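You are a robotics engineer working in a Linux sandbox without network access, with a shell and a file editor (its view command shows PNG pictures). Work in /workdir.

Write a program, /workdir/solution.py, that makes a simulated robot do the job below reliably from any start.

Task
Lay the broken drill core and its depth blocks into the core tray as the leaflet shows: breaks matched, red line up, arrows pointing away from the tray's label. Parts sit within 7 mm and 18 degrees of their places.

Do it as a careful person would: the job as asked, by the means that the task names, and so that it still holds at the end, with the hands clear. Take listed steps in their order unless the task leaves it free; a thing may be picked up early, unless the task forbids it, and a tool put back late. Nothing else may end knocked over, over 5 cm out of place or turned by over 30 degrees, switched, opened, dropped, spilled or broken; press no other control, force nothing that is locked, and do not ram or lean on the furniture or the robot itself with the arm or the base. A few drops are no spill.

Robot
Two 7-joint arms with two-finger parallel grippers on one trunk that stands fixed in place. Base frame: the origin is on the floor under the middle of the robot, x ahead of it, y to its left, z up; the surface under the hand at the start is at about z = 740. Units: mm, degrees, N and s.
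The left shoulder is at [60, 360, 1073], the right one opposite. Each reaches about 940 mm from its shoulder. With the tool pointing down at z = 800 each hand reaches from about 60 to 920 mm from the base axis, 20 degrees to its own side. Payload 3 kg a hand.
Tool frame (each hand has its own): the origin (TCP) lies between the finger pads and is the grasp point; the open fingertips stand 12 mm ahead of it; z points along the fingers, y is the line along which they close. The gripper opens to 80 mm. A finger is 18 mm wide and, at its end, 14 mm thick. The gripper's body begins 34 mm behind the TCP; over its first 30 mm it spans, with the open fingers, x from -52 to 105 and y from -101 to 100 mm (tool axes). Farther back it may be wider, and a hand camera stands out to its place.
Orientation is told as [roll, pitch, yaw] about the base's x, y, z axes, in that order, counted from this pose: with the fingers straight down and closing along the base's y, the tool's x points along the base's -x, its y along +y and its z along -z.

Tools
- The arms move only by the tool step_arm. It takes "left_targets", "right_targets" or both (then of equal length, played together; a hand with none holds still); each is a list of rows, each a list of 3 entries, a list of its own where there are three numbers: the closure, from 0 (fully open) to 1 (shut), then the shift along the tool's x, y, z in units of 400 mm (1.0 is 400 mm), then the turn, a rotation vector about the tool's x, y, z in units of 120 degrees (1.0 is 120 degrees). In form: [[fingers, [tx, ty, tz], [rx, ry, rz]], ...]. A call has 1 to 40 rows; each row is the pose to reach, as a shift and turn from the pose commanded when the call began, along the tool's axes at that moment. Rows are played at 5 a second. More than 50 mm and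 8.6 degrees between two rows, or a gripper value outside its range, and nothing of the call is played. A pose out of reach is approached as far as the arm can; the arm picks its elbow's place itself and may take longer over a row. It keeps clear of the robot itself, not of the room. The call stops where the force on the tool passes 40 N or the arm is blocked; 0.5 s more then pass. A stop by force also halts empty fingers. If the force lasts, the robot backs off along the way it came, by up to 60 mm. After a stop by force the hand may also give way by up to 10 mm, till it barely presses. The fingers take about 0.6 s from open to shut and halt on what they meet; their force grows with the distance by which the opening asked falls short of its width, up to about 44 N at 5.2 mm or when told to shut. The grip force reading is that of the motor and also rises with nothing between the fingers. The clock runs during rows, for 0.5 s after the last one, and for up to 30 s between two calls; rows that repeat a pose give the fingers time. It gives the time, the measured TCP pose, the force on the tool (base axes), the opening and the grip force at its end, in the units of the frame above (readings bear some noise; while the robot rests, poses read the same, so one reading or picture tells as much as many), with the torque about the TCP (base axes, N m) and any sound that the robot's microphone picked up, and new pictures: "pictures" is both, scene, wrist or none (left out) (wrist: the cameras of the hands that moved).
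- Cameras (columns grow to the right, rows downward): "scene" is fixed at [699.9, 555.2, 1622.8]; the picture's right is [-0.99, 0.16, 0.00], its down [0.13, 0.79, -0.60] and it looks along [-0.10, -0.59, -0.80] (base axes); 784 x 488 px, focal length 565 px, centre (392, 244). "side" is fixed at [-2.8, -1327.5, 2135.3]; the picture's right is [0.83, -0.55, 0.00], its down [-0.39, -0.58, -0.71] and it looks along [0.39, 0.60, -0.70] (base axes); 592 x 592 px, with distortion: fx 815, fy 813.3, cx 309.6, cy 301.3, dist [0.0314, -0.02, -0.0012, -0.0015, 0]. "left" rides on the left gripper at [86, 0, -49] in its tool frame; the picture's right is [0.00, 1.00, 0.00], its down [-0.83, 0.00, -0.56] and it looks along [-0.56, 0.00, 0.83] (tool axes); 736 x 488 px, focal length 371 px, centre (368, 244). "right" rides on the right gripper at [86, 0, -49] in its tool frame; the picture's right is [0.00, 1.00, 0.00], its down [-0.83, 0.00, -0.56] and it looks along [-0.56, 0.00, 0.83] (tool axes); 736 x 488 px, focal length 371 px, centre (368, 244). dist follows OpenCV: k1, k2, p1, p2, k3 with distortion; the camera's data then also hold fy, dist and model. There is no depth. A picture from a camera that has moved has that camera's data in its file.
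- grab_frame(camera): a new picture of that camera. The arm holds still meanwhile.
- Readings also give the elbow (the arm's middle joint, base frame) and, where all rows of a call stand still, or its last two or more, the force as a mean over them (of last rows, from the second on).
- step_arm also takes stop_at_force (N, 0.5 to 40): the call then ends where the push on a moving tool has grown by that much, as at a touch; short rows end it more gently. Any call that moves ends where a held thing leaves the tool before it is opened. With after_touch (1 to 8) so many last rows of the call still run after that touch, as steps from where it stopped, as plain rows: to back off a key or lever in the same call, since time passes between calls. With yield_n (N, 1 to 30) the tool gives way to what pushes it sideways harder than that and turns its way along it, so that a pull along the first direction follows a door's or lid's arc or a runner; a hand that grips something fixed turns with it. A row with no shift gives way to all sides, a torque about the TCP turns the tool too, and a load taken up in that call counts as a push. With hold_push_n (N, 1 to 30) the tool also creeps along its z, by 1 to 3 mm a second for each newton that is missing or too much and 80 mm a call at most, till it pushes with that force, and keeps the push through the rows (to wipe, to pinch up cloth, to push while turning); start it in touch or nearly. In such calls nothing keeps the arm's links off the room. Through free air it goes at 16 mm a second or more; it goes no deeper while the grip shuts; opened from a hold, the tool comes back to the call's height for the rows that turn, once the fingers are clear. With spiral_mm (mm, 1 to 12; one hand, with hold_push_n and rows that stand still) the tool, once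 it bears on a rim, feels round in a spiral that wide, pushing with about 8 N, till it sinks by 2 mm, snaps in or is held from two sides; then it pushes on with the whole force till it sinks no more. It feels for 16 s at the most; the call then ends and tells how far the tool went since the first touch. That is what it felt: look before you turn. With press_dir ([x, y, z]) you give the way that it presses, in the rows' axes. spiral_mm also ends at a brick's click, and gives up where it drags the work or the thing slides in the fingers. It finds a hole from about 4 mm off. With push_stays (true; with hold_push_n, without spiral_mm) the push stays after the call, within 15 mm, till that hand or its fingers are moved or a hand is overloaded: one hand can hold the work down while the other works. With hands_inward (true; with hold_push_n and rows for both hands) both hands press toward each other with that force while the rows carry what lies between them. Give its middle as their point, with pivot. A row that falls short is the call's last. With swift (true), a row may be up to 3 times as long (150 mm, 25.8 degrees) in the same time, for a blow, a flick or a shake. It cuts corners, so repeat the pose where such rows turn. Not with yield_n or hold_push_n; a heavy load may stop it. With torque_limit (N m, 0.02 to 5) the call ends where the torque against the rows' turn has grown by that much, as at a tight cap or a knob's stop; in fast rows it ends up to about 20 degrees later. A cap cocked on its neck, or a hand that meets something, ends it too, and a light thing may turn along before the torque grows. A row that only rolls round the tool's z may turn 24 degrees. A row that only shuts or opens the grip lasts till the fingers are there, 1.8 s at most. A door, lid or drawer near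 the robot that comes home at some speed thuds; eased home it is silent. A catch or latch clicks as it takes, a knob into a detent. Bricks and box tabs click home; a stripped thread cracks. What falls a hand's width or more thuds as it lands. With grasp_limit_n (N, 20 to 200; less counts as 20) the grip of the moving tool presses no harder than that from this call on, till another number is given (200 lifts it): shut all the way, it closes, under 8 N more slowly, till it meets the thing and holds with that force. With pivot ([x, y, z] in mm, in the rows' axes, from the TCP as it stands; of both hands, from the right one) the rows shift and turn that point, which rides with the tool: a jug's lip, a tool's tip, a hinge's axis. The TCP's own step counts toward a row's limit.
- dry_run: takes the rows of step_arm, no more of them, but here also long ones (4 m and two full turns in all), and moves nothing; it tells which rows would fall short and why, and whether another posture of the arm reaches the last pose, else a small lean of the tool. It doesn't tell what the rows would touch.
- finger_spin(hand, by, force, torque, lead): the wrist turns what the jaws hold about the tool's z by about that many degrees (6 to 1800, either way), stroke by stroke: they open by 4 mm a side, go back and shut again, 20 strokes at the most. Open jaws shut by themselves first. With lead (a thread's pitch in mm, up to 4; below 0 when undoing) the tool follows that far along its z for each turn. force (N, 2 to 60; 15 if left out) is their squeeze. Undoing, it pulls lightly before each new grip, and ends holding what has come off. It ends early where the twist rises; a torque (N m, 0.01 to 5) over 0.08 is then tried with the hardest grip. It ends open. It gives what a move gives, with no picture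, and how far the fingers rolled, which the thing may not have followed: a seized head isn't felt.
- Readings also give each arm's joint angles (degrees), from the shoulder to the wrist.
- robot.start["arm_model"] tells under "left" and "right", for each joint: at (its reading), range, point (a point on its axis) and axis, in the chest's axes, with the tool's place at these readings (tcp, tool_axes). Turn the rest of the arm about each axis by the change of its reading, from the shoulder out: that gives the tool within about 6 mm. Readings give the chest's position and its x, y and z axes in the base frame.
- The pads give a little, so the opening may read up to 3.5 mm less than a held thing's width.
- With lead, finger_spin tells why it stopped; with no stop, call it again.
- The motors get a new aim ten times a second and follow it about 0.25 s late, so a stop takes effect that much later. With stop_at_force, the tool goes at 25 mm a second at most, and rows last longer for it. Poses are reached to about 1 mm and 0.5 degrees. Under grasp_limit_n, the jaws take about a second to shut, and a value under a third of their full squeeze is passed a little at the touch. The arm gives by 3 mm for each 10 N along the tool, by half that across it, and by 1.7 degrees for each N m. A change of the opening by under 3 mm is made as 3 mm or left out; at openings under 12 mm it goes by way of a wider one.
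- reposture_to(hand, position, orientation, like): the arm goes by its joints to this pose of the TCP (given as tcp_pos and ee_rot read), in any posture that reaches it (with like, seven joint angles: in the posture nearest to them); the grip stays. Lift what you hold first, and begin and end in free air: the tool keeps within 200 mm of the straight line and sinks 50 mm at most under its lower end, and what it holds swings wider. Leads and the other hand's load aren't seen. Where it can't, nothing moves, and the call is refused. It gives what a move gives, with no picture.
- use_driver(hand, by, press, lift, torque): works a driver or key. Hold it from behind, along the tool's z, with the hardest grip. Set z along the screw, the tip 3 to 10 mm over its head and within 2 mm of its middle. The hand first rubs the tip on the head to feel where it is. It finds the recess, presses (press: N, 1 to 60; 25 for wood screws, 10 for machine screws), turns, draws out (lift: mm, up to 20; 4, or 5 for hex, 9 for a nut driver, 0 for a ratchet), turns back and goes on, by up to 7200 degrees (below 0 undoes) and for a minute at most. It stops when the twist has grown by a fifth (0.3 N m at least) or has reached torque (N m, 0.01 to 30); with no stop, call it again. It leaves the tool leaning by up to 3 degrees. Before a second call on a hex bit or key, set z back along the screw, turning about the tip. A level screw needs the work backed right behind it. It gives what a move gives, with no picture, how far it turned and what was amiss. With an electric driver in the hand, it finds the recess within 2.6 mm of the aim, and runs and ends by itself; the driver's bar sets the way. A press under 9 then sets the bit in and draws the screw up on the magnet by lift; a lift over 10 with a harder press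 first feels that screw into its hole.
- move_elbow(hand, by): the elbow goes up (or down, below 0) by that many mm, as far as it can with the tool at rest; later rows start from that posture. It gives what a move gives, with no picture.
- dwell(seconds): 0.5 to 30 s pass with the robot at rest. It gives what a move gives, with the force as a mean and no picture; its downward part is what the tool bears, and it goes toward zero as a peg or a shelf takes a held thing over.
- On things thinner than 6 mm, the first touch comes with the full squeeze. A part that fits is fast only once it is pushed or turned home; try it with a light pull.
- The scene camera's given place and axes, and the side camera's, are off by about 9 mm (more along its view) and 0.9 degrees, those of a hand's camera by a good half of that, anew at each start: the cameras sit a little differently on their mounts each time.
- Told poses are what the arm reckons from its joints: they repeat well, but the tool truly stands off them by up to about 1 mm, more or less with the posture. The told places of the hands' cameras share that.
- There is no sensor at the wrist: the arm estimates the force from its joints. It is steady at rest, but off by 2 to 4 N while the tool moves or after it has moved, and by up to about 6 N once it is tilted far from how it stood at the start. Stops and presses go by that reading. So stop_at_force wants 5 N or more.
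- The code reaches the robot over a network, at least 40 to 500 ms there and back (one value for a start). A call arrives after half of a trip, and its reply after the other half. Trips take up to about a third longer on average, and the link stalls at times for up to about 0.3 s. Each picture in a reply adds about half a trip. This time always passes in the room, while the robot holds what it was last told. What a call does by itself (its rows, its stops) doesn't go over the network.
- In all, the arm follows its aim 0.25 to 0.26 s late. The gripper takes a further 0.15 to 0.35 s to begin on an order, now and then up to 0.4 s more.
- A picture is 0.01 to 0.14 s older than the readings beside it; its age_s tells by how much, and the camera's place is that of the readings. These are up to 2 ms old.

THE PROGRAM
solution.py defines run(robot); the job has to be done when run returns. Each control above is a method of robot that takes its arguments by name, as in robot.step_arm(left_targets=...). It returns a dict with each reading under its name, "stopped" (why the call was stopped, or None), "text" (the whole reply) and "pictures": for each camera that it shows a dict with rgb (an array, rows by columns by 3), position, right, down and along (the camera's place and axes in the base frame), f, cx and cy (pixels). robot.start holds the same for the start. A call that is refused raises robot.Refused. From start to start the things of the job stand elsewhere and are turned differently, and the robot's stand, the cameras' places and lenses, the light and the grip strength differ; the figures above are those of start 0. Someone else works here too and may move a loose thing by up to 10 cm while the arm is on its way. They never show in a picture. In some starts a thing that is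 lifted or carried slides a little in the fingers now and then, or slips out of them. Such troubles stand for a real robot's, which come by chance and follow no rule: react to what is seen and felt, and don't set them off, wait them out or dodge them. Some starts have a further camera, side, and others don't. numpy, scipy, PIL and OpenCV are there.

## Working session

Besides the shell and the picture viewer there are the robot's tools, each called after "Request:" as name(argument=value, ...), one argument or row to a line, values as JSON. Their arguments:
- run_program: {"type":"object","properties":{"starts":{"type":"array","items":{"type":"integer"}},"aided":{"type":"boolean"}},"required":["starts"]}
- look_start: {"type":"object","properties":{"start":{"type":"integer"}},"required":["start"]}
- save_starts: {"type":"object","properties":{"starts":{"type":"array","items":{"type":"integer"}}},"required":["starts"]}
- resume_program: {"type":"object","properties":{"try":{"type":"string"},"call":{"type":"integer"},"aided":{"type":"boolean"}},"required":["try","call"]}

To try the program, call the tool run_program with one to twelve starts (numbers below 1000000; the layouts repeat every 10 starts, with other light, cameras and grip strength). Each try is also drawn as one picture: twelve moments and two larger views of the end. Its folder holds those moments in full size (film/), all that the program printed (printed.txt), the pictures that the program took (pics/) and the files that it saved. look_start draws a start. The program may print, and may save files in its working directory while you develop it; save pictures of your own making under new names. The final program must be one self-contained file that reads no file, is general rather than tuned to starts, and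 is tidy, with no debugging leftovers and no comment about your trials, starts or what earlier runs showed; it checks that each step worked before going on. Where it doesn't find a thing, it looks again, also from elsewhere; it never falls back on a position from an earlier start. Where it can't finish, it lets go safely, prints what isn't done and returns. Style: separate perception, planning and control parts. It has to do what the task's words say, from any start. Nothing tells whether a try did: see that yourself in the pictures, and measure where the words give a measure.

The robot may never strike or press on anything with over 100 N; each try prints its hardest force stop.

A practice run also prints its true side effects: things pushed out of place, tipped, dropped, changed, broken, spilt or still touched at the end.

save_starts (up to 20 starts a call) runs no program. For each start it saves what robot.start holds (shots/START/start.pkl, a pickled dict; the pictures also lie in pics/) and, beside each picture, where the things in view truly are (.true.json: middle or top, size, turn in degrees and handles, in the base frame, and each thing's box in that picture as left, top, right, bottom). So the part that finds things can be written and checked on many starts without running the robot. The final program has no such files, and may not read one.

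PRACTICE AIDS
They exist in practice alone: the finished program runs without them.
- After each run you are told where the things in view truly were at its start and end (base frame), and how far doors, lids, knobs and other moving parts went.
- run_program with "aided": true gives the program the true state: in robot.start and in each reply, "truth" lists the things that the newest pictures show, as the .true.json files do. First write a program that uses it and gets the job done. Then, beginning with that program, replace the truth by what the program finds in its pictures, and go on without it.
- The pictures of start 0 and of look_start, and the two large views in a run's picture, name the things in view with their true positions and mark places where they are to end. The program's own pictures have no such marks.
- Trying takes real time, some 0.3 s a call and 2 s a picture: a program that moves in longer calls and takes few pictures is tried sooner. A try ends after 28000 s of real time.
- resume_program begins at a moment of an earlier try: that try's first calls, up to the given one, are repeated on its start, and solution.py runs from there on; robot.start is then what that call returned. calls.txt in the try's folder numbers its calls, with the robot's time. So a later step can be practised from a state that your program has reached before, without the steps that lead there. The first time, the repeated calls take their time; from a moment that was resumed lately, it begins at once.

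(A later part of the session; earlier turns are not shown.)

```bash
cd /workdir && cat src/f_control.py
```

```text
# ======================================================================================
# Control
# ======================================================================================

class Stuck(Exception):
    """The job can't go on."""


class Arm:
    """One arm with its gripper and its camera."""
    ROWS_A_CALL = 22

    def __init__(self, robot, side):
        self.robot, self.side, self.camera = robot, side, Camera()
        self.home = tool_pose(np.multiply(HOME_PLACE, (1, SIDES[side], 1)))
        self.home_joints = np.multiply(HOME_JOINTS, np.resize([SIDES[side], 1.0], 7))
        self.opening = WIDE_OPEN
        self.read(robot.start)

    def read(self, reply):
        roll, pitch, yaw = reply[f"{self.side}_ee_rot"]
        self.pose = pose(reply[f"{self.side}_tcp_pos"], yaw, pitch, roll) @ FINGERS_DOWN
        self.gap, self.elbow = reply[f"{self.side}_finger_gap"], reply[f"{self.side}_elbow"]
        self.joints = reply[f"{self.side}_joint angles"]

    @property
    def flipped(self):
        return abs(self.joints[4]) > 130

    @property
    def holding(self):
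        return self.opening == 0 and self.gap > 10

    def play(self, tools, **options):
        """Plays tool poses as the rows of one call, and tells whether it ran to its end."""
        rows = [[float(1 - self.opening / WIDE_OPEN), (step[:3, 3] / 400).tolist(), (turn_of(step) / 120).tolist()]
                for step in inverse(self.pose) @ [*tools, tools[-1]]]
        reply = self.robot.step_arm(**{f"{self.side}_targets": rows}, **options)
        self.read(reply)
        return not reply["stopped"]

    def follow(self, path, **options):
        """Moves along a path of tool poses, and tells whether the tool came to rest at the last one."""
        for tools in np.array_split(path, np.ceil(len(path) / self.ROWS_A_CALL)):
            leeway = 3 + norm((tools[-1] - self.pose)[:3, 3]) / 100
            if not (self.play(tools, **options) and alike(self.pose, tools[-1], 1.3, 0.8)):
                self.play([self.pose] * 3)
            if not alike(self.pose, tools[-1], leeway, leeway / 2):
                return False
        return True

    def raise_elbow(self):
        """Brings a sagging elbow back up to where the planner takes it to be."""
        sag = postures_of(self.side, self.pose[None]).elbows[0, 2] - self.elbow[2]
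        if sag > 20:
            with contextlib.suppress(self.robot.Refused):
                self.read(self.robot.move_elbow(hand=self.side, by=float(sag)))

    def reposture(self, tool, joints):
        """Goes by the joints to a pose in free air, which undoes whatever twist they have taken on."""
        with contextlib.suppress(self.robot.Refused):
            self.read(self.robot.reposture_to(hand=self.side, position=tool[:3, 3].tolist(), like=joints.tolist(),
                                              orientation=angles_of(tool @ FINGERS_DOWN)[::-1].tolist()))

    def unflip(self):
        """Turns a flipped wrist back. The arm first swings up about its shoulder, as it can in any posture."""
        shoulder = pose(SHOULDERS[self.side])
        tool = inverse(shoulder) @ self.pose
        turn = unit(np.cross(tool[:3, 3], Z)) * np.degrees((30 - tool[2, 3]) / norm(tool[:3, 3]))
        if self.follow(np.array([moved(shoulder, turn=share * turn) @ tool for share in np.linspace(0, 1, 13)])):
            for joints in np.linspace(self.joints, self.home_joints, 7)[1:]:
                self.reposture(tool_at(self.robot.start["arm_model"][self.side], joints), joints)

    def move(self, *tools):
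        return self.follow(path_through(self.side, [self.pose, *tools]))

    def feel(self, *tools, force=10.0):
        """Like move, but slowly, and only until the tool meets something."""
        return self.follow(path_through(self.side, [self.pose, *tools], 4.5), stop_at_force=force)

    def grip(self, opening):
        self.opening = opening
        self.follow(np.array([self.pose] * 2))

    def look(self):
        reply = self.robot.grab_frame(camera=self.side)
        boxes = apply(self.pose, HAND_CORNERS.fingers(self.gap)).reshape(2, -1, 8, 3)
        covers = [np.concatenate(pair) for finger in boxes for pair in itertools.pairwise(finger)]
        return Picture(reply["pictures"][self.side], self.camera, covers)


class Job:
    """Lays the parts in the leaflet's order."""
    TRIES, SETBACKS, FAILED_WAYS = 24, 3, 16
    GOOD_FIT, PASSABLE_FIT = (4.0, 6.0), (5.5, 12.0)

    def __init__(self, robot):
        self.arms = {side: Arm(robot, side) for side in SIDES}
        self.scene = Scene()
        self.planner = Planner(self.scene)
        self.tray_disturbed, self.failed_ways = False, 0

    def run(self):
        if not any(self.survey(shift) for shift in (0 * X, -40 * X + 60 * Y, -60 * Y - 60 * Z)):
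            print("The tray could not be found.")
            return
        for part in self.scene.parts:
            self.search(part)
        for _ in range(3):
            turns = []
            while due := [part for part in self.undone() if turns.count(part) < 2]:
                turns.append(due[0])
                self.lay(due[0])
                if self.tray_disturbed:
                    self.inspect()
            self.inspect()
            if not self.undone():
                distance, angle = np.max([self.scene.misfit(part) for part in self.scene.parts], axis=0)
                print(f"Done: all parts are seen within {distance:.1f} mm and {angle:.1f} degrees of their places.")
                return

    def undone(self):
        return [part for part in self.scene.parts if not self.sits(part, self.PASSABLE_FIT)]

    def sits(self, part, limits):
        return np.less(self.scene.misfit(part), limits).all()

    def survey(self, shift):
        """Looks the table over from high up and from close by, and maps all that is on it."""
        scene, cameras = self.scene, [Camera() for _ in SIDES]
        for arm, camera in zip(self.arms.values(), cameras):
            arm.camera = camera
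        self.arms["right"].move(self.arms["right"].home)
        high = self.tour({side: [tool_pose(shift + (440, y + step, 1230), 0, -14) for y in ys for step in (35, 8, -35)]
                          for side, ys in (("left", [300]), ("right", [-150, -560]))})
        for camera in cameras:
            camera.table_colour = usual_table_colour([view for view in high if view.camera is camera], scene.height)
        if not scene.find_tray(high):
            return False
        low = self.tour({side: self.close_views(side) for side in SIDES})
        if not scene.calibrate(low, cameras):
            return False
        for picture in high + low:
            picture.locate()
            scene.note_bare_table(picture)
        scene.find_outline()
        scene.leaflet = find_leaflet(high[::3] + low, scene.tray.pose)
        scene.find_racks(high[::3] + low)
        scene.find_parts(high[::3] + low)
        scene.find_clutter(zip(high[::3], high[1::3], high[2::3]), high + low)
        return True

    def tour(self, views):
        """Pictures from poses high enough to need no planning, one arm after the other."""
        pictures = []
        for side, tools in views.items():
            arm = self.arms[side]
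            for tool in tools:
                arm.move(tool)
                pictures.append(arm.look())
            if arm.move(arm.home):
                arm.reposture(arm.home, arm.home_joints)
        return pictures

    def close_views(self, side):
        """Poses that show an end of the tray from several sides, and then the table beside it."""
        views = [(-85, 130, 160, 85, 0), (-55, 130, 160, 0, -15), (-105, 130, 160, 0, 12), (-85, 150, 160, -85, 0),
                 (0, 320, 220, 0, -6), (-170, 250, 260, 0, 5), (-170, 440, 260, 0, 5)]
        return [tool_pose(self.scene.tray.pose[:3, 3] + (x, y * SIDES[side], z), yaw * SIDES[side], pitch)
                for x, y, z, yaw, pitch in views]

    def travel(self, arm, goal, load=None):
        """Brings a hand to a pose by a clear path, with the other arm out of the way."""
        return all(self.park(other) for other in self.arms.values() if other is not arm) and self.go(arm, goal, load)

    def go(self, arm, goal, load=None):
        path = self.planner.route(arm.side, arm.pose, goal, max(arm.opening, arm.gap), load)
        if arrived := path is not None and arm.follow(path):
            arm.raise_elbow()
        elif arm.flipped:
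            arm.unflip()
        self.failed_ways = 0 if arrived else self.failed_ways + 1
        if self.failed_ways == self.FAILED_WAYS:
            raise Stuck(f"the {arm.side} arm doesn't get where it is sent")
        return arrived

    def park(self, arm):
        if not alike(arm.pose, arm.home, 30, 10) and self.go(arm, arm.home):
            arm.reposture(arm.home, arm.home_joints)
        return alike(arm.pose, arm.home, 150, 180)

    def look_at(self, point, distance):
        """A picture of a point, or None where no hand gets there."""
        side, tool = self.planner.view_of(point, distance)
        return self.arms[side].look() if side and self.travel(self.arms[side], tool) else None

    def search(self, part):
        """Looks for a part: closely wherever there is a clue, and then all over the table.

        It may have shoved others aside and lie in their room, so those are measured anew where it doesn't show.
        """
        scene = self.scene
        spots = [scene.tray.pose[:3, 3] + (x, y, 0) for x, y in
                 ((-130, -440), (-130, -150), (-130, 150), (-130, 440), (0, 0), (110, -350), (110, 380))]
        spots.sort(key=lambda spot: min((norm(spot - clue[:3, 3]) for clue in part.clues), default=0))
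        followed = 0
        while part.pose is None and spots:
            if followed < min(len(part.clues), 5):
                spot, distance = np.r_[part.clues[followed][:2, 3], scene.height + 20], 210
                followed += 1
            else:
                spot, distance = spots.pop(0), 330
            if picture := self.look_at(spot, distance):
                scene.review(picture)
                if part.pose is None and (neighbours := scene.parts_shown(picture, spot, distance / 2)):
                    scene.review(picture, neighbours)
        return part.pose is not None

    def lay(self, part):
        """Moves a part until it is seen to sit at its place, or no way is left."""
        setbacks = 0
        for _ in range(self.TRIES):
            if setbacks == self.SETBACKS or not self.search(part) or self.sits(part, self.GOOD_FIT):
                return
            move = self.planner.next_move(part)
            blocked = not move.side
            if move.side and (move := self.approach(move)).side:
                if move.kind is touches:
                    self.stroke(move)
                elif (move := self.pick(move)).side:
                    blocked = not self.put(move) and move.part.pose is not None
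            if blocked:
                setbacks += 1
                self.inspect()
                if part.pose is not None and (picture := self.look_at(part.pose[:3, 3], 210)):
                    self.scene.review(picture, [part])

    def approach(self, move):
        """Takes a close look at a part from above its grasp, and gives the move as it should then be made."""
        arm, part, expected = self.arms[move.side], move.part, move.part.pose
        arm.opening = move.opening
        if arrived := self.travel(arm, above(expected @ move.grasp, HOVER)):
            self.scene.review(arm.look(), [part])
        else:
            self.park(arm)
        if not arrived or part.pose is None:
            self.planner.mishaps[arm.side].append(expected @ move.grasp)
        elif alike(part.pose, expected, 12, 15) and not self.sits(part, self.GOOD_FIT):
            return self.planner.refined(move)
        return NO_MOVE

    def stroke(self, move):
        """Rolls or drags a part a little way under a fingertip, and looks how it has come to lie."""
        arm, part = self.arms[move.side], move.part
        way = STROKE * unit((move.end - part.pose)[:3, 3] * (1, 1, 0))
        end = stroked(part, way)
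        tool = moved(part.pose @ move.grasp, ((end - part.pose)[:3, 3] - way) / 2)
        arm.feel(above(tool, HOVER - 10), moved(tool, 6 * Z), moved(tool, -4 * Z))
        if alike(arm.pose, tool, 6, 3):
            arm.feel(moved(arm.pose, -3 * Z), moved(arm.pose, way - 3 * Z), force=25.0)
            part.pose = end
        else:
            self.planner.mishaps[arm.side].append(tool)
        arm.move(above(arm.pose, 15), above(arm.pose, HOVER))
        self.scene.review(arm.look(), [part])

    def pick(self, move):
        """Grips and lifts a part, and gives the move to go on with if the part is then in the hand."""
        arm, part, tool = self.arms[move.side], move.part, move.part.pose @ move.grasp
        arm.opening = move.opening
        if arm.feel(above(tool, HOVER - 10), tool):
            arm.grip(0)
            if not arm.holding or move.kind is square_grasps and abs(arm.gap + SPARE_OPENING - move.opening) > 4:
                arm.grip(move.opening)
        if not arm.holding:
            self.planner.mishaps[arm.side].append(tool)
            arm.move(above(arm.pose, HOVER + tool[2, 3] - arm.pose[2, 3]))
            return NO_MOVE
        if move.kind is skew_grasps and isinstance(part.shape, Core) and arm.gap < 2 * Core.RADIUS + 2:
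            move = squared(move)
        arm.move(moved(arm.pose, 12 * Z), moved(arm.pose, self.planner.hover_at(part.pose) * Z))
        return move if self.still_held(arm, part) else NO_MOVE

    def still_held(self, arm, part):
        """Whether a part is in the hand. If it has slipped out, it is to be looked for under the hand."""
        part.clues = [arm.pose] + (part.clues[:1] if part.held else [])
        part.pose, part.held = None, arm.holding
        if not part.held:
            print(f"The {part.name} slipped out of the hand.")
            arm.opening = WIDE_OPEN
            self.tray_disturbed |= self.scene.tray.distance(arm.pose[None, :3, 3], 200)[0] < 200
        return part.held

    def put(self, move):
        """Lets the held part go at the move's end, or else at some free spot. Tells whether it got to its end."""
        arm, part = self.arms[move.side], move.part
        to_place, diverted = self.scene.misfit(part, move.end)[0] < 1, False
        for attempt in range(5):
            hover = moved(move.end @ move.grasp, self.planner.hover_at(move.end) * Z)
            arrived = self.travel(arm, hover, apply(inverse(move.grasp), part.shape.skin))
            picture = arm.look()
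            if not self.still_held(arm, part):
                return False
            if move.kind is square_grasps:
                move = move._replace(grasp=self.scene.measure_grasp(picture, part, arm.pose, move.grasp))
            picture.cover(apply(arm.pose @ inverse(move.grasp), 1.1 * part.shape.corners))
            self.scene.measure_tray(picture)
            self.scene.review(picture)
            ends = self.planner.goals(part, np.arange(-6, 6.1, 1.5)) if to_place else [(move.end, 0.0)]
            ready = self.planner.release(move, [pair for pair in ends if alike(pair[0], move.end, 15, 30)])
            if arrived and ready.side and self.lower(arm, ready):
                self.let_go(arm, ready)
                return not diverted
            if not self.still_held(arm, part):
                return False
            self.planner.mishaps[arm.side].append(move.end @ move.grasp)
            if attempt or not ready.side:
                spare = self.planner.release(move, self.planner.rests(part, part.shape.rests_near(move.end), False))
                if spare.side:
                    move, to_place, diverted = spare, False, True
        self.touch_down(arm)
        self.let_go(arm, move)
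        return False

    def lower(self, arm, move):
        """Brings the held part down clear of its neighbours, and then up against them."""
        tool = moved(move.end @ move.grasp, max(move.lift, 0.5) * Z)
        entry = moved(tool, self.planner.entry(move.part, move.end) + 2 * Z)
        arm.feel(moved(entry, (self.planner.hover_at(move.end) - 10) * Z), entry, moved(tool, 2 * Z), tool)
        if alike(arm.pose, tool, 4 if move.kind is square_grasps else 10, 3) or alike(arm.pose, entry, 3, 3):
            return True
        arm.move(moved(arm.pose, (HOVER + tool[2, 3] - arm.pose[2, 3]) * Z))
        return False

    def touch_down(self, arm):
        arm.feel(moved(arm.pose, (self.scene.height + PAD_AHEAD - arm.pose[2, 3]) * Z))

    def let_go(self, arm, move):
        """Opens the hand, draws it back and looks how the part has come to lie."""
        move.part.pose, move.part.held = moved(arm.pose @ inverse(move.grasp), -move.lift * Z), False
        arm.grip(move.opening)
        arm.move(above(arm.pose, 15), above(arm.pose, HOVER))
        self.scene.review(arm.look(), [move.part])

    def inspect(self):
        """Measures all parts in the tray once more from above."""
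        self.tray_disturbed = False
        for x in (95, -95):
            if picture := self.look_at(apply(self.scene.tray.pose, (x, -10, 20)), 250):
                self.scene.measure_tray(picture)
                self.scene.review(picture, [part for part in self.scene.parts
                                            if part.place[0, 3] * x > 0 and self.scene.misfit(part)[0] < 20])

    def finish(self):
        """Sets down whatever is still held, takes the hands clear and tells what isn't done."""
        for part in self.undone():
            print(f"Not done: the {part.name} is not at its place in the tray.")
        for arm in self.arms.values():
            if arm.holding:
                self.touch_down(arm)
                arm.grip(min(arm.gap + SPARE_OPENING, WIDE_OPEN))
                arm.move(above(arm.pose, HOVER))
            self.park(arm)


def run(robot):
    job = Job(robot)
    try:
        job.run()
    except (Stuck, robot.Refused) as reason:
        print(f"The job was broken off: {reason}")
    finally:
        job.finish()
```

```bash
cd /workdir && cat src/a_model.py
```

```text
"""Lay a broken drill core and its depth blocks into the core tray, as the leaflet shows.

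Models      the shapes of the parts, the tray, the racks and the hand, and the leaflet's plan.
Perception  calibrates the hand cameras on the tray and fits those shapes to the pictures.
Planning    picks arm, grasp and, where needed, a spot to set a part down and take it anew.
Control     moves the arms, and checks each step by sight and by feel before the next.

Lengths are in mm, angles in degrees; poses are 4 x 4 matrices in the base frame.
"""
import contextlib
import functools
import itertools
import operator
import zlib
from collections import namedtuple

import cv2
import numpy as np
from scipy import ndimage
from scipy.spatial import cKDTree
from scipy.spatial.transform import Rotation

# ======================================================================================
# Geometry
# ======================================================================================

X, Y, Z = np.eye(3)


def pose(position=(0, 0, 0), yaw=0.0, pitch=0.0, roll=0.0):
    cy, cp, cr = np.cos(np.radians([yaw, pitch, roll]))
    sy, sp, sr = np.sin(np.radians([yaw, pitch, roll]))
    return np.array([[cy * cp, cy * sp * sr - sy * cr, cy * sp * cr + sy * sr, position[0]],
                     [sy * cp, sy * sp * sr + cy * cr, sy * sp * cr - cy * sr, position[1]],
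                     [-sp, cp * sr, cp * cr, position[2]],
                     [0.0, 0.0, 0.0, 1.0]])


def moved(frame, shift=(0, 0, 0), turn=None):
    """The frame shifted, and turned about its own origin; both are given in base axes."""
    result = frame.copy()
    result[..., :3, 3] += shift
    if turn is not None:
        result[..., :3, :3] = cv2.Rodrigues(np.radians(turn))[0] @ frame[..., :3, :3]
    return result


def apply(frame, points):
    """Points of a frame (or of each in a stack of frames) in the frame's parent."""
    if frame.ndim == 2:
        return np.asarray(points) @ frame[:3, :3].T + frame[:3, 3]
    return np.asarray(points) @ frame[:, :3, :3].transpose(0, 2, 1) + frame[:, None, :3, 3]


def local(frame, points):
    return (np.asarray(points) - frame[:3, 3]) @ frame[:3, :3]


def inverse(frame):
    return np.linalg.inv(frame)


def norm(vectors):
    return np.linalg.norm(vectors, axis=-1)


def unit(vectors):
    return vectors / np.maximum(norm(vectors), 1e-9)[..., None]


def dot(first, second):
    return (first * second).sum(axis=-1)


def bearing(vectors, zero, quarter):
    """The angles of vectors, counted from one direction toward another at right angles to it."""
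    return np.degrees(np.arctan2(dot(vectors, quarter), dot(vectors, zero)))


def tilt_of(frame):
    return np.degrees(np.arccos(np.clip(frame[..., 2, 2], -1, 1)))


def turn_of(frame):
    return Rotation.from_matrix(frame[..., :3, :3]).as_rotvec(degrees=True)


def angles_of(frame):
    """Yaw, pitch and roll, as pose() takes them."""
    return np.degrees([np.arctan2(frame[1, 0], frame[0, 0]), -np.arcsin(np.clip(frame[2, 0], -1, 1)),
                       np.arctan2(frame[2, 1], frame[2, 2])])


def alike(frames, other, distance, angle):
    """Whether frames lie within a distance and an angle of another."""
    cosines = ((frames * other)[..., :3, :3].sum(axis=(-1, -2)) - 1) / 2
    return (norm((frames - other)[..., :3, 3]) < distance) & (cosines > np.cos(np.radians(angle)))


def wrapped(angle):
    return (angle + 180.0) % 360.0 - 180.0


def thinned(points, spacing):
    return np.unique((points / spacing).round() * spacing, axis=0)


def grid(*axes):
    return np.stack(np.meshgrid(*axes, indexing="ij"), axis=-1).astype(float)


# ======================================================================================
# Models
# ======================================================================================

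def edge_points(start, end, outward, spacing):
    """Rows of (point, direction, outward normal) along a straight edge."""
    start, end = np.asarray(start, float), np.asarray(end, float)
    count = max(1, round(norm(end - start) / spacing))
    rows = np.empty((count, 3, 3))
    rows[:, 0] = start + np.outer((np.arange(count) + 0.5) / count, end - start)
    rows[:, 1], rows[:, 2] = unit(end - start), outward
    return rows


class Prism:
    """An anticlockwise (y, z) profile drawn out along x, between the faces x = end + y tan(slant)."""
    CELL, BORDER = 0.5, 24

    def __init__(self, profile, ends, slants=(0, 0), spacing=4.0, smooth=False):
        self.profile, self.ends = np.array(profile, float), np.array(ends, float)
        self.slopes = np.tan(np.radians(slants))
        rims = [np.column_stack([end + slope * self.profile[:, 0], self.profile])
                for end, slope in zip(self.ends, self.slopes)]
        self.corners = np.concatenate(rims)
        self.faces = unit(np.array([[-1, self.slopes[0], 0], [1, -self.slopes[1], 0]]))
        sides = np.roll(self.profile, -1, axis=0) - self.profile
        normals = unit(np.column_stack([np.zeros(len(sides)), sides[:, 1], -sides[:, 0]]))
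        edges = [edge_points(rim[i - 1], rim[i], normals[i - 1] + face, spacing)
                 for rim, face in zip(rims, self.faces) for i in range(len(rim))]
        if not smooth:
            edges += [edge_points(rims[0][i], rims[1][i], normals[i - 1] + normals[i], spacing)
                      for i in range(len(normals))]
        self.edges = np.concatenate(edges)
        self.origin = self.profile.min(axis=0) - self.BORDER
        cells = grid(*(np.arange(low, high + self.BORDER, self.CELL)
                       for low, high in zip(self.origin, self.profile.max(axis=0))))
        outline = self.profile.astype(np.float32)
        self.section = -np.array([[cv2.pointPolygonTest(outline, cell, True) for cell in row]
                                  for row in cells.tolist()])

    def distance(self, points):
        """Signed distance of points from the surface, below 0 inside."""
        cells = (points[..., 1:] - self.origin) / self.CELL
        inside = np.clip(cells, 0, np.array(self.section.shape) - 1)
        across = ndimage.map_coordinates(self.section, np.moveaxis(inside, -1, 0), order=1)
        across += np.abs(cells - inside).max(axis=-1) * self.CELL
        along = (points @ self.faces.T - self.ends * self.faces[:, 0]).max(axis=-1)
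        return np.where((across > 0) & (along > 0), np.hypot(across, along), np.maximum(across, along))


class Shape:
    """A rigid thing of one colour, put together from prisms.

    rests are the ways in which a part lies on a table, and outlines those among them that look different.
    leanings sample the ways in which it may lie when something props it up.
    """
    mark_edges, symmetries, rests, most_turn = np.empty((0, 3, 3)), [pose()], [pose()], 100

    def __init__(self, colour, *prisms):
        self.colour, self.prisms = colour, prisms
        self.corners = np.concatenate([prism.corners for prism in prisms])
        self.low, self.high = self.corners.min(axis=0), self.corners.max(axis=0)

    def distance(self, points, limit):
        """Signed distance of points in the shape's frame, told up to a limit."""
        result = np.full(points.shape[:-1], float(limit))
        near = ((points > self.low - limit) & (points < self.high + limit)).all(axis=-1)
        if near.any():
            result[near] = np.min([prism.distance(points[near]) for prism in self.prisms], axis=0).clip(max=limit)
        return result

    def edges(self, eye):
        return np.concatenate([prism.edges for prism in self.prisms])

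    def rests_near(self, frame):
        """The ways of lying into which one grasp can turn the shape from a pose, the nearest first."""
        turns = np.degrees(np.arccos(np.clip([rest[2, :3] @ frame[2, :3] for rest in self.rests], -1, 1)))
        return [self.rests[i] for i in np.argsort(turns) if turns[i] < turns.min() + self.most_turn]


class Core(Shape):
    """A piece of core. Its arrow points along x and its red line faces z. It rests on one of its facets."""
    RADIUS, FACET = 18.0, 18
    LINE, ARROW_FOOT, ARROW_TIP, ARROW_WIDTH = 1.5, -7.0, 9.5, 8.0
    rests = [pose((0, 0, 18), roll=roll) for roll in range(-180, 180, FACET)]
    outlines, most_turn = [pose((0, 0, 18))], 42
    leanings = [pose((0, 0, z), pitch=pitch) for z, pitch in ((50, 0), (34, 25), (38, 50), (34, 80))]

    def __init__(self, colour, length, slants):
        around = np.radians(np.arange(0, 360, 10))
        ring = self.RADIUS * np.column_stack([np.cos(around), np.sin(around)])
        super().__init__(colour, Prism(ring, (-length / 2, length / 2), slants, smooth=True))
        self.length = length
        self.skin = np.concatenate([self.corners[:36:3] * (1 - t) + self.corners[36::3] * t
                                    for t in np.linspace(0, 1, 7)])
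        end, taper = length / 2 - 3, self.ARROW_WIDTH / (self.ARROW_TIP - self.ARROW_FOOT)
        half = [(-end, self.LINE), (self.ARROW_FOOT, self.LINE), (self.ARROW_FOOT, self.ARROW_WIDTH),
                (self.ARROW_TIP - self.LINE / taper, self.LINE), (end, self.LINE)]
        self.mark_edges = np.concatenate([
            edge_points((x0, side * y0, 0), (x1, side * y1, 0),
                        unit(np.array([y0 - y1, side * (x1 - x0), 0])), 4.0 if y0 == y1 else 1.5)
            for (x0, y0), (x1, y1) in zip(half, half[1:]) for side in (1, -1)])
        top = grid(np.arange(-end, end, 1.5), np.arange(-6, 7, 1.5), [0]).reshape(-1, 3)
        spread = np.where(top[:, 0] > self.ARROW_FOOT, (self.ARROW_TIP - top[:, 0]) * taper, 0)
        self.mark = top[np.abs(top[:, 1]) < np.maximum(spread, 1)]
        for points in (self.mark, self.mark_edges[:, 0]):
            points[:, 2] = np.sqrt((self.RADIUS + 0.4) ** 2 - points[:, 1] ** 2)

    def edges(self, eye):
        towards = np.arctan2(eye[2], eye[1])
        aside = np.arccos(self.RADIUS / max(norm(eye[1:]), self.RADIUS))
        prism, flanks = self.prisms[0], []
        for angle in (towards - aside, towards + aside):
            normal = np.array([0, np.cos(angle), np.sin(angle)])
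            start, end = (self.RADIUS * normal + x * X for x in prism.ends + prism.slopes * self.RADIUS * normal[1])
            flanks.append(edge_points(start, end, normal, 3.0))
        return np.concatenate([prism.edges] + flanks)


class Block(Shape):
    """A depth block: thin along x, with its lower corners cut to fit a channel. Both faces bear the depth."""
    symmetries = [pose(), pose(yaw=180)]
    rests = [pose((0, 0, 20)), pose((0, 0, 20), roll=180), pose((0, 0, 10), pitch=90), pose((0, 0, 10), pitch=-90),
             *(pose((0, 0, z), roll=sign * roll) for z, roll in ((18.5, 90), (19.5, 46)) for sign in (1, -1))]
    outlines = rests[:3] + rests[4::2]
    leanings = [pose((0, 0, 26), 0, pitch, roll) for pitch in (0, 30, -30, 60, -60)
                for roll in range(0, 181, max(abs(pitch), 36))] + [pose((0, 0, 50), pitch=90)]

    def __init__(self, colour):
        profile = [(-7.4, -20), (7.4, -20), (18.1, -9), (18.1, 19.9), (-18.1, 19.9), (-18.1, -9)]
        super().__init__(colour, Prism(profile, (-9.8, 9.8), spacing=3.0))
        self.skin = np.concatenate([self.corners, self.prisms[0].edges[::3, 0]])


def box(low, high, spacing=8.0):
    return Prism([low[1:], (high[1], low[2]), high[1:], (low[1], high[2])], (low[0], high[0]), spacing=spacing)


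def channelled(half_length, half_width, pitch, floor, rim=()):
    """A board with three channels along x. rim is the outer end of its top's profile."""
    channel = [(20.5, floor + 12), (8.5, floor), (-8.5, floor), (-20.5, floor + 12)]
    rim = list(rim) or [(half_width, floor + 12)]
    top = [(middle + y, z) for middle in (pitch, 0, -pitch) for y, z in channel]
    profile = [(-half_width, 0), (half_width, 0)] + rim + top + [(-y, z) for y, z in reversed(rim)]
    return Prism(profile, (-half_length, half_length), spacing=14.0)


TABLE_HEIGHT, LEAFLET_HEIGHT, LEAFLET_SLOPE = 740.0, 290.0, 60.0

# The tray's frame lies on the table under its middle; x points away from the label.
TRAY_END, TRAY_PITCH, TRAY_FLOOR = 154.5, 58.0, 5.0
TRAY_WALLS = [box((x, -91, 0), (x + 5, 91, 32), 5) for x in (-TRAY_END - 5, TRAY_END)]
TRAY = Shape("tray", channelled(TRAY_END, 91, TRAY_PITCH, TRAY_FLOOR, [(91, 19.5), (87, 19.5), (87, 17)]), *TRAY_WALLS)
PLAIN_TRAY = Shape("tray", box((-TRAY_END, -91, 0), (TRAY_END, 91, 19.5)), *TRAY_WALLS)
LABEL = Shape("pale", box((-185, -91, 0), (-TRAY_END - 5, 91, 5)))
RACK_END, RACK_PITCH, RACK_FLOOR = 112.5, 68.0, 8.0
RACK = Shape("wood", channelled(RACK_END, 102, RACK_PITCH, RACK_FLOOR))

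# The leaflet's steps: one channel each, filled from the label on. A part is given with the
# x of its middle in the tray; a core with its length and its breaks' slants.
LEAFLET = [
    (TRAY_PITCH, [("yellow depth block", -142.5, Block("yellow")),
                  ("short laterite piece", -103.0, Core("laterite", 56.5, (0, 20))),
                  ("long laterite piece", -30.6, Core("laterite", 83.0, (20, -15))),
                  ("short sandstone piece", 38.0, Core("sandstone", 48.7, (-15, 25))),
                  ("long sandstone piece", 108.2, Core("sandstone", 86.5, (25, 0)))]),
    (0.0, [("green depth block", -142.5, Block("green")),
           ("long marl piece", -88.7, Core("marl", 84.2, (0, -24))),
           ("short marl piece", -17.5, Core("marl", 52.5, (-24, 14))),
           ("long limestone piece", 52.1, Core("pale", 80.5, (14, -20))),
           ("short limestone piece", 123.4, Core("pale", 56.5, (-20, 0)))]),
    (-TRAY_PITCH, [("red depth block", -142.5, Block("red")),
                   ("short basalt piece", -105.4, Core("basalt", 50.7, (0, 18))),
                   ("long basalt piece", -39.3, Core("basalt", 76.4, (18, -25))),
                   ("short granite piece", 25.8, Core("granite", 48.4, (-25, -8))),
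                   ("long granite piece", 91.5, Core("granite", 76.6, (-8, 0))),
                   ("white depth block", 141.8, Block("pale"))]),
]


def leaflet_stand(ends):
    """The room that a leaflet's sloping board and its stand take; y points away from the reader."""
    back = LEAFLET_HEIGHT / np.tan(np.radians(LEAFLET_SLOPE))
    return Shape("pale", Prism([(0, 0), (back, 0), (back, LEAFLET_HEIGHT)], ends))


def box_skin(low, high, spacing):
    points = grid(*(np.linspace(a, b, int(np.ceil((b - a) / spacing)) + 1) for a, b in zip(low, high))).reshape(-1, 3)
    return points[((points == low) | (points == high)).any(axis=1)]


# The robot. The boxes are given in the tool's frame, a finger's from its pad outward.
SIDES = {"left": 1, "right": -1}
CHEST = 1073 * Z
SHOULDERS = {side: CHEST + (60, 360 * sign, 0) for side, sign in SIDES.items()}
UPPER_ARM, FOREARM, FOREARM_ASIDE, WRIST_BEHIND, WRIST_ASIDE = 326.6, 392.8, 84.4, 207.0, 88.0
HOME_PLACE, HOME_JOINTS = (340, 430, 1060), (14, -49, 0, 162, 0, 67, 14)
FINGERS_DOWN = np.diag([-1.0, 1.0, -1.0, 1.0])
CAMERA_PLACE, CAMERA_AIM = np.array([86.0, 0.0, -49.0]), np.array([-0.41, 0.0, 0.91])
WIDE_OPEN, PAD_AHEAD, PAD_HALF_WIDTH, PALM_BEHIND = 80.0, 12.0, 9.0, 34.0
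FINGER_BOXES = [((-9, 0, -7), (9, 14.5, 12), 5), ((-10, 4, -20), (10, 21, -12), 10),
                ((-11, 10, -34), (11, 27, -26), 11)]
BODY_BOXES = [((-21, -94, -45), (21, 94, -34), 12), ((-23, -101, -100), (23, 101, -45), 16),
              ((-32, -45, -126), (32, 45, -50), 22), ((-53, -16, -85), (107, 16, -38), 16)]


class Hand:
    """Points on the hand's skin, spaced more or less widely."""

    def __init__(self, coarseness):
        self.finger, self.body = (np.concatenate([box_skin(low, high, coarseness * step) for low, high, step in boxes])
                                  for boxes in (FINGER_BOXES, BODY_BOXES))

    def fingers(self, openings):
        finger = self.finger + np.multiply.outer(openings, Y[None] / 2)
        return np.concatenate([finger, finger * [1, -1, 1]], axis=-2)


HAND, ROUGH_HAND, HAND_CORNERS = Hand(1), Hand(1.7), Hand(100)


def tool_pose(position, yaw=0.0, pitch=0.0):
    return pose(position, yaw, pitch) @ FINGERS_DOWN


def tool_at(model, joints):
    """The tool's pose at some joint angles, by the robot's own model of an arm."""
    chain, tool = pose(CHEST), pose(model["tcp"])
    tool[:3, :3] = np.transpose(model["tool_axes"])
    for axis, point, change in zip(model["axis"], model["point"], joints - model["at"]):
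        chain = chain @ moved(pose(point), turn=np.multiply(axis, change)) @ inverse(pose(point))
    return chain @ tool


class Thing:
    """A shape, and where it was last seen (None where that isn't known)."""

    def __init__(self, shape, frame=None):
        self.shape, self.pose = shape, frame

    def distance(self, points, limit):
        return self.shape.distance(local(self.pose, points), limit)


class Part(Thing):
    """A thing with a place in the tray's frame. While it is missing, clues are the poses where it may be."""

    def __init__(self, name, shape, place):
        super().__init__(shape)
        self.name, self.place = name, place
        self.held, self.clues = False, []

    def lose(self):
        self.pose, self.clues = None, [self.pose]
```

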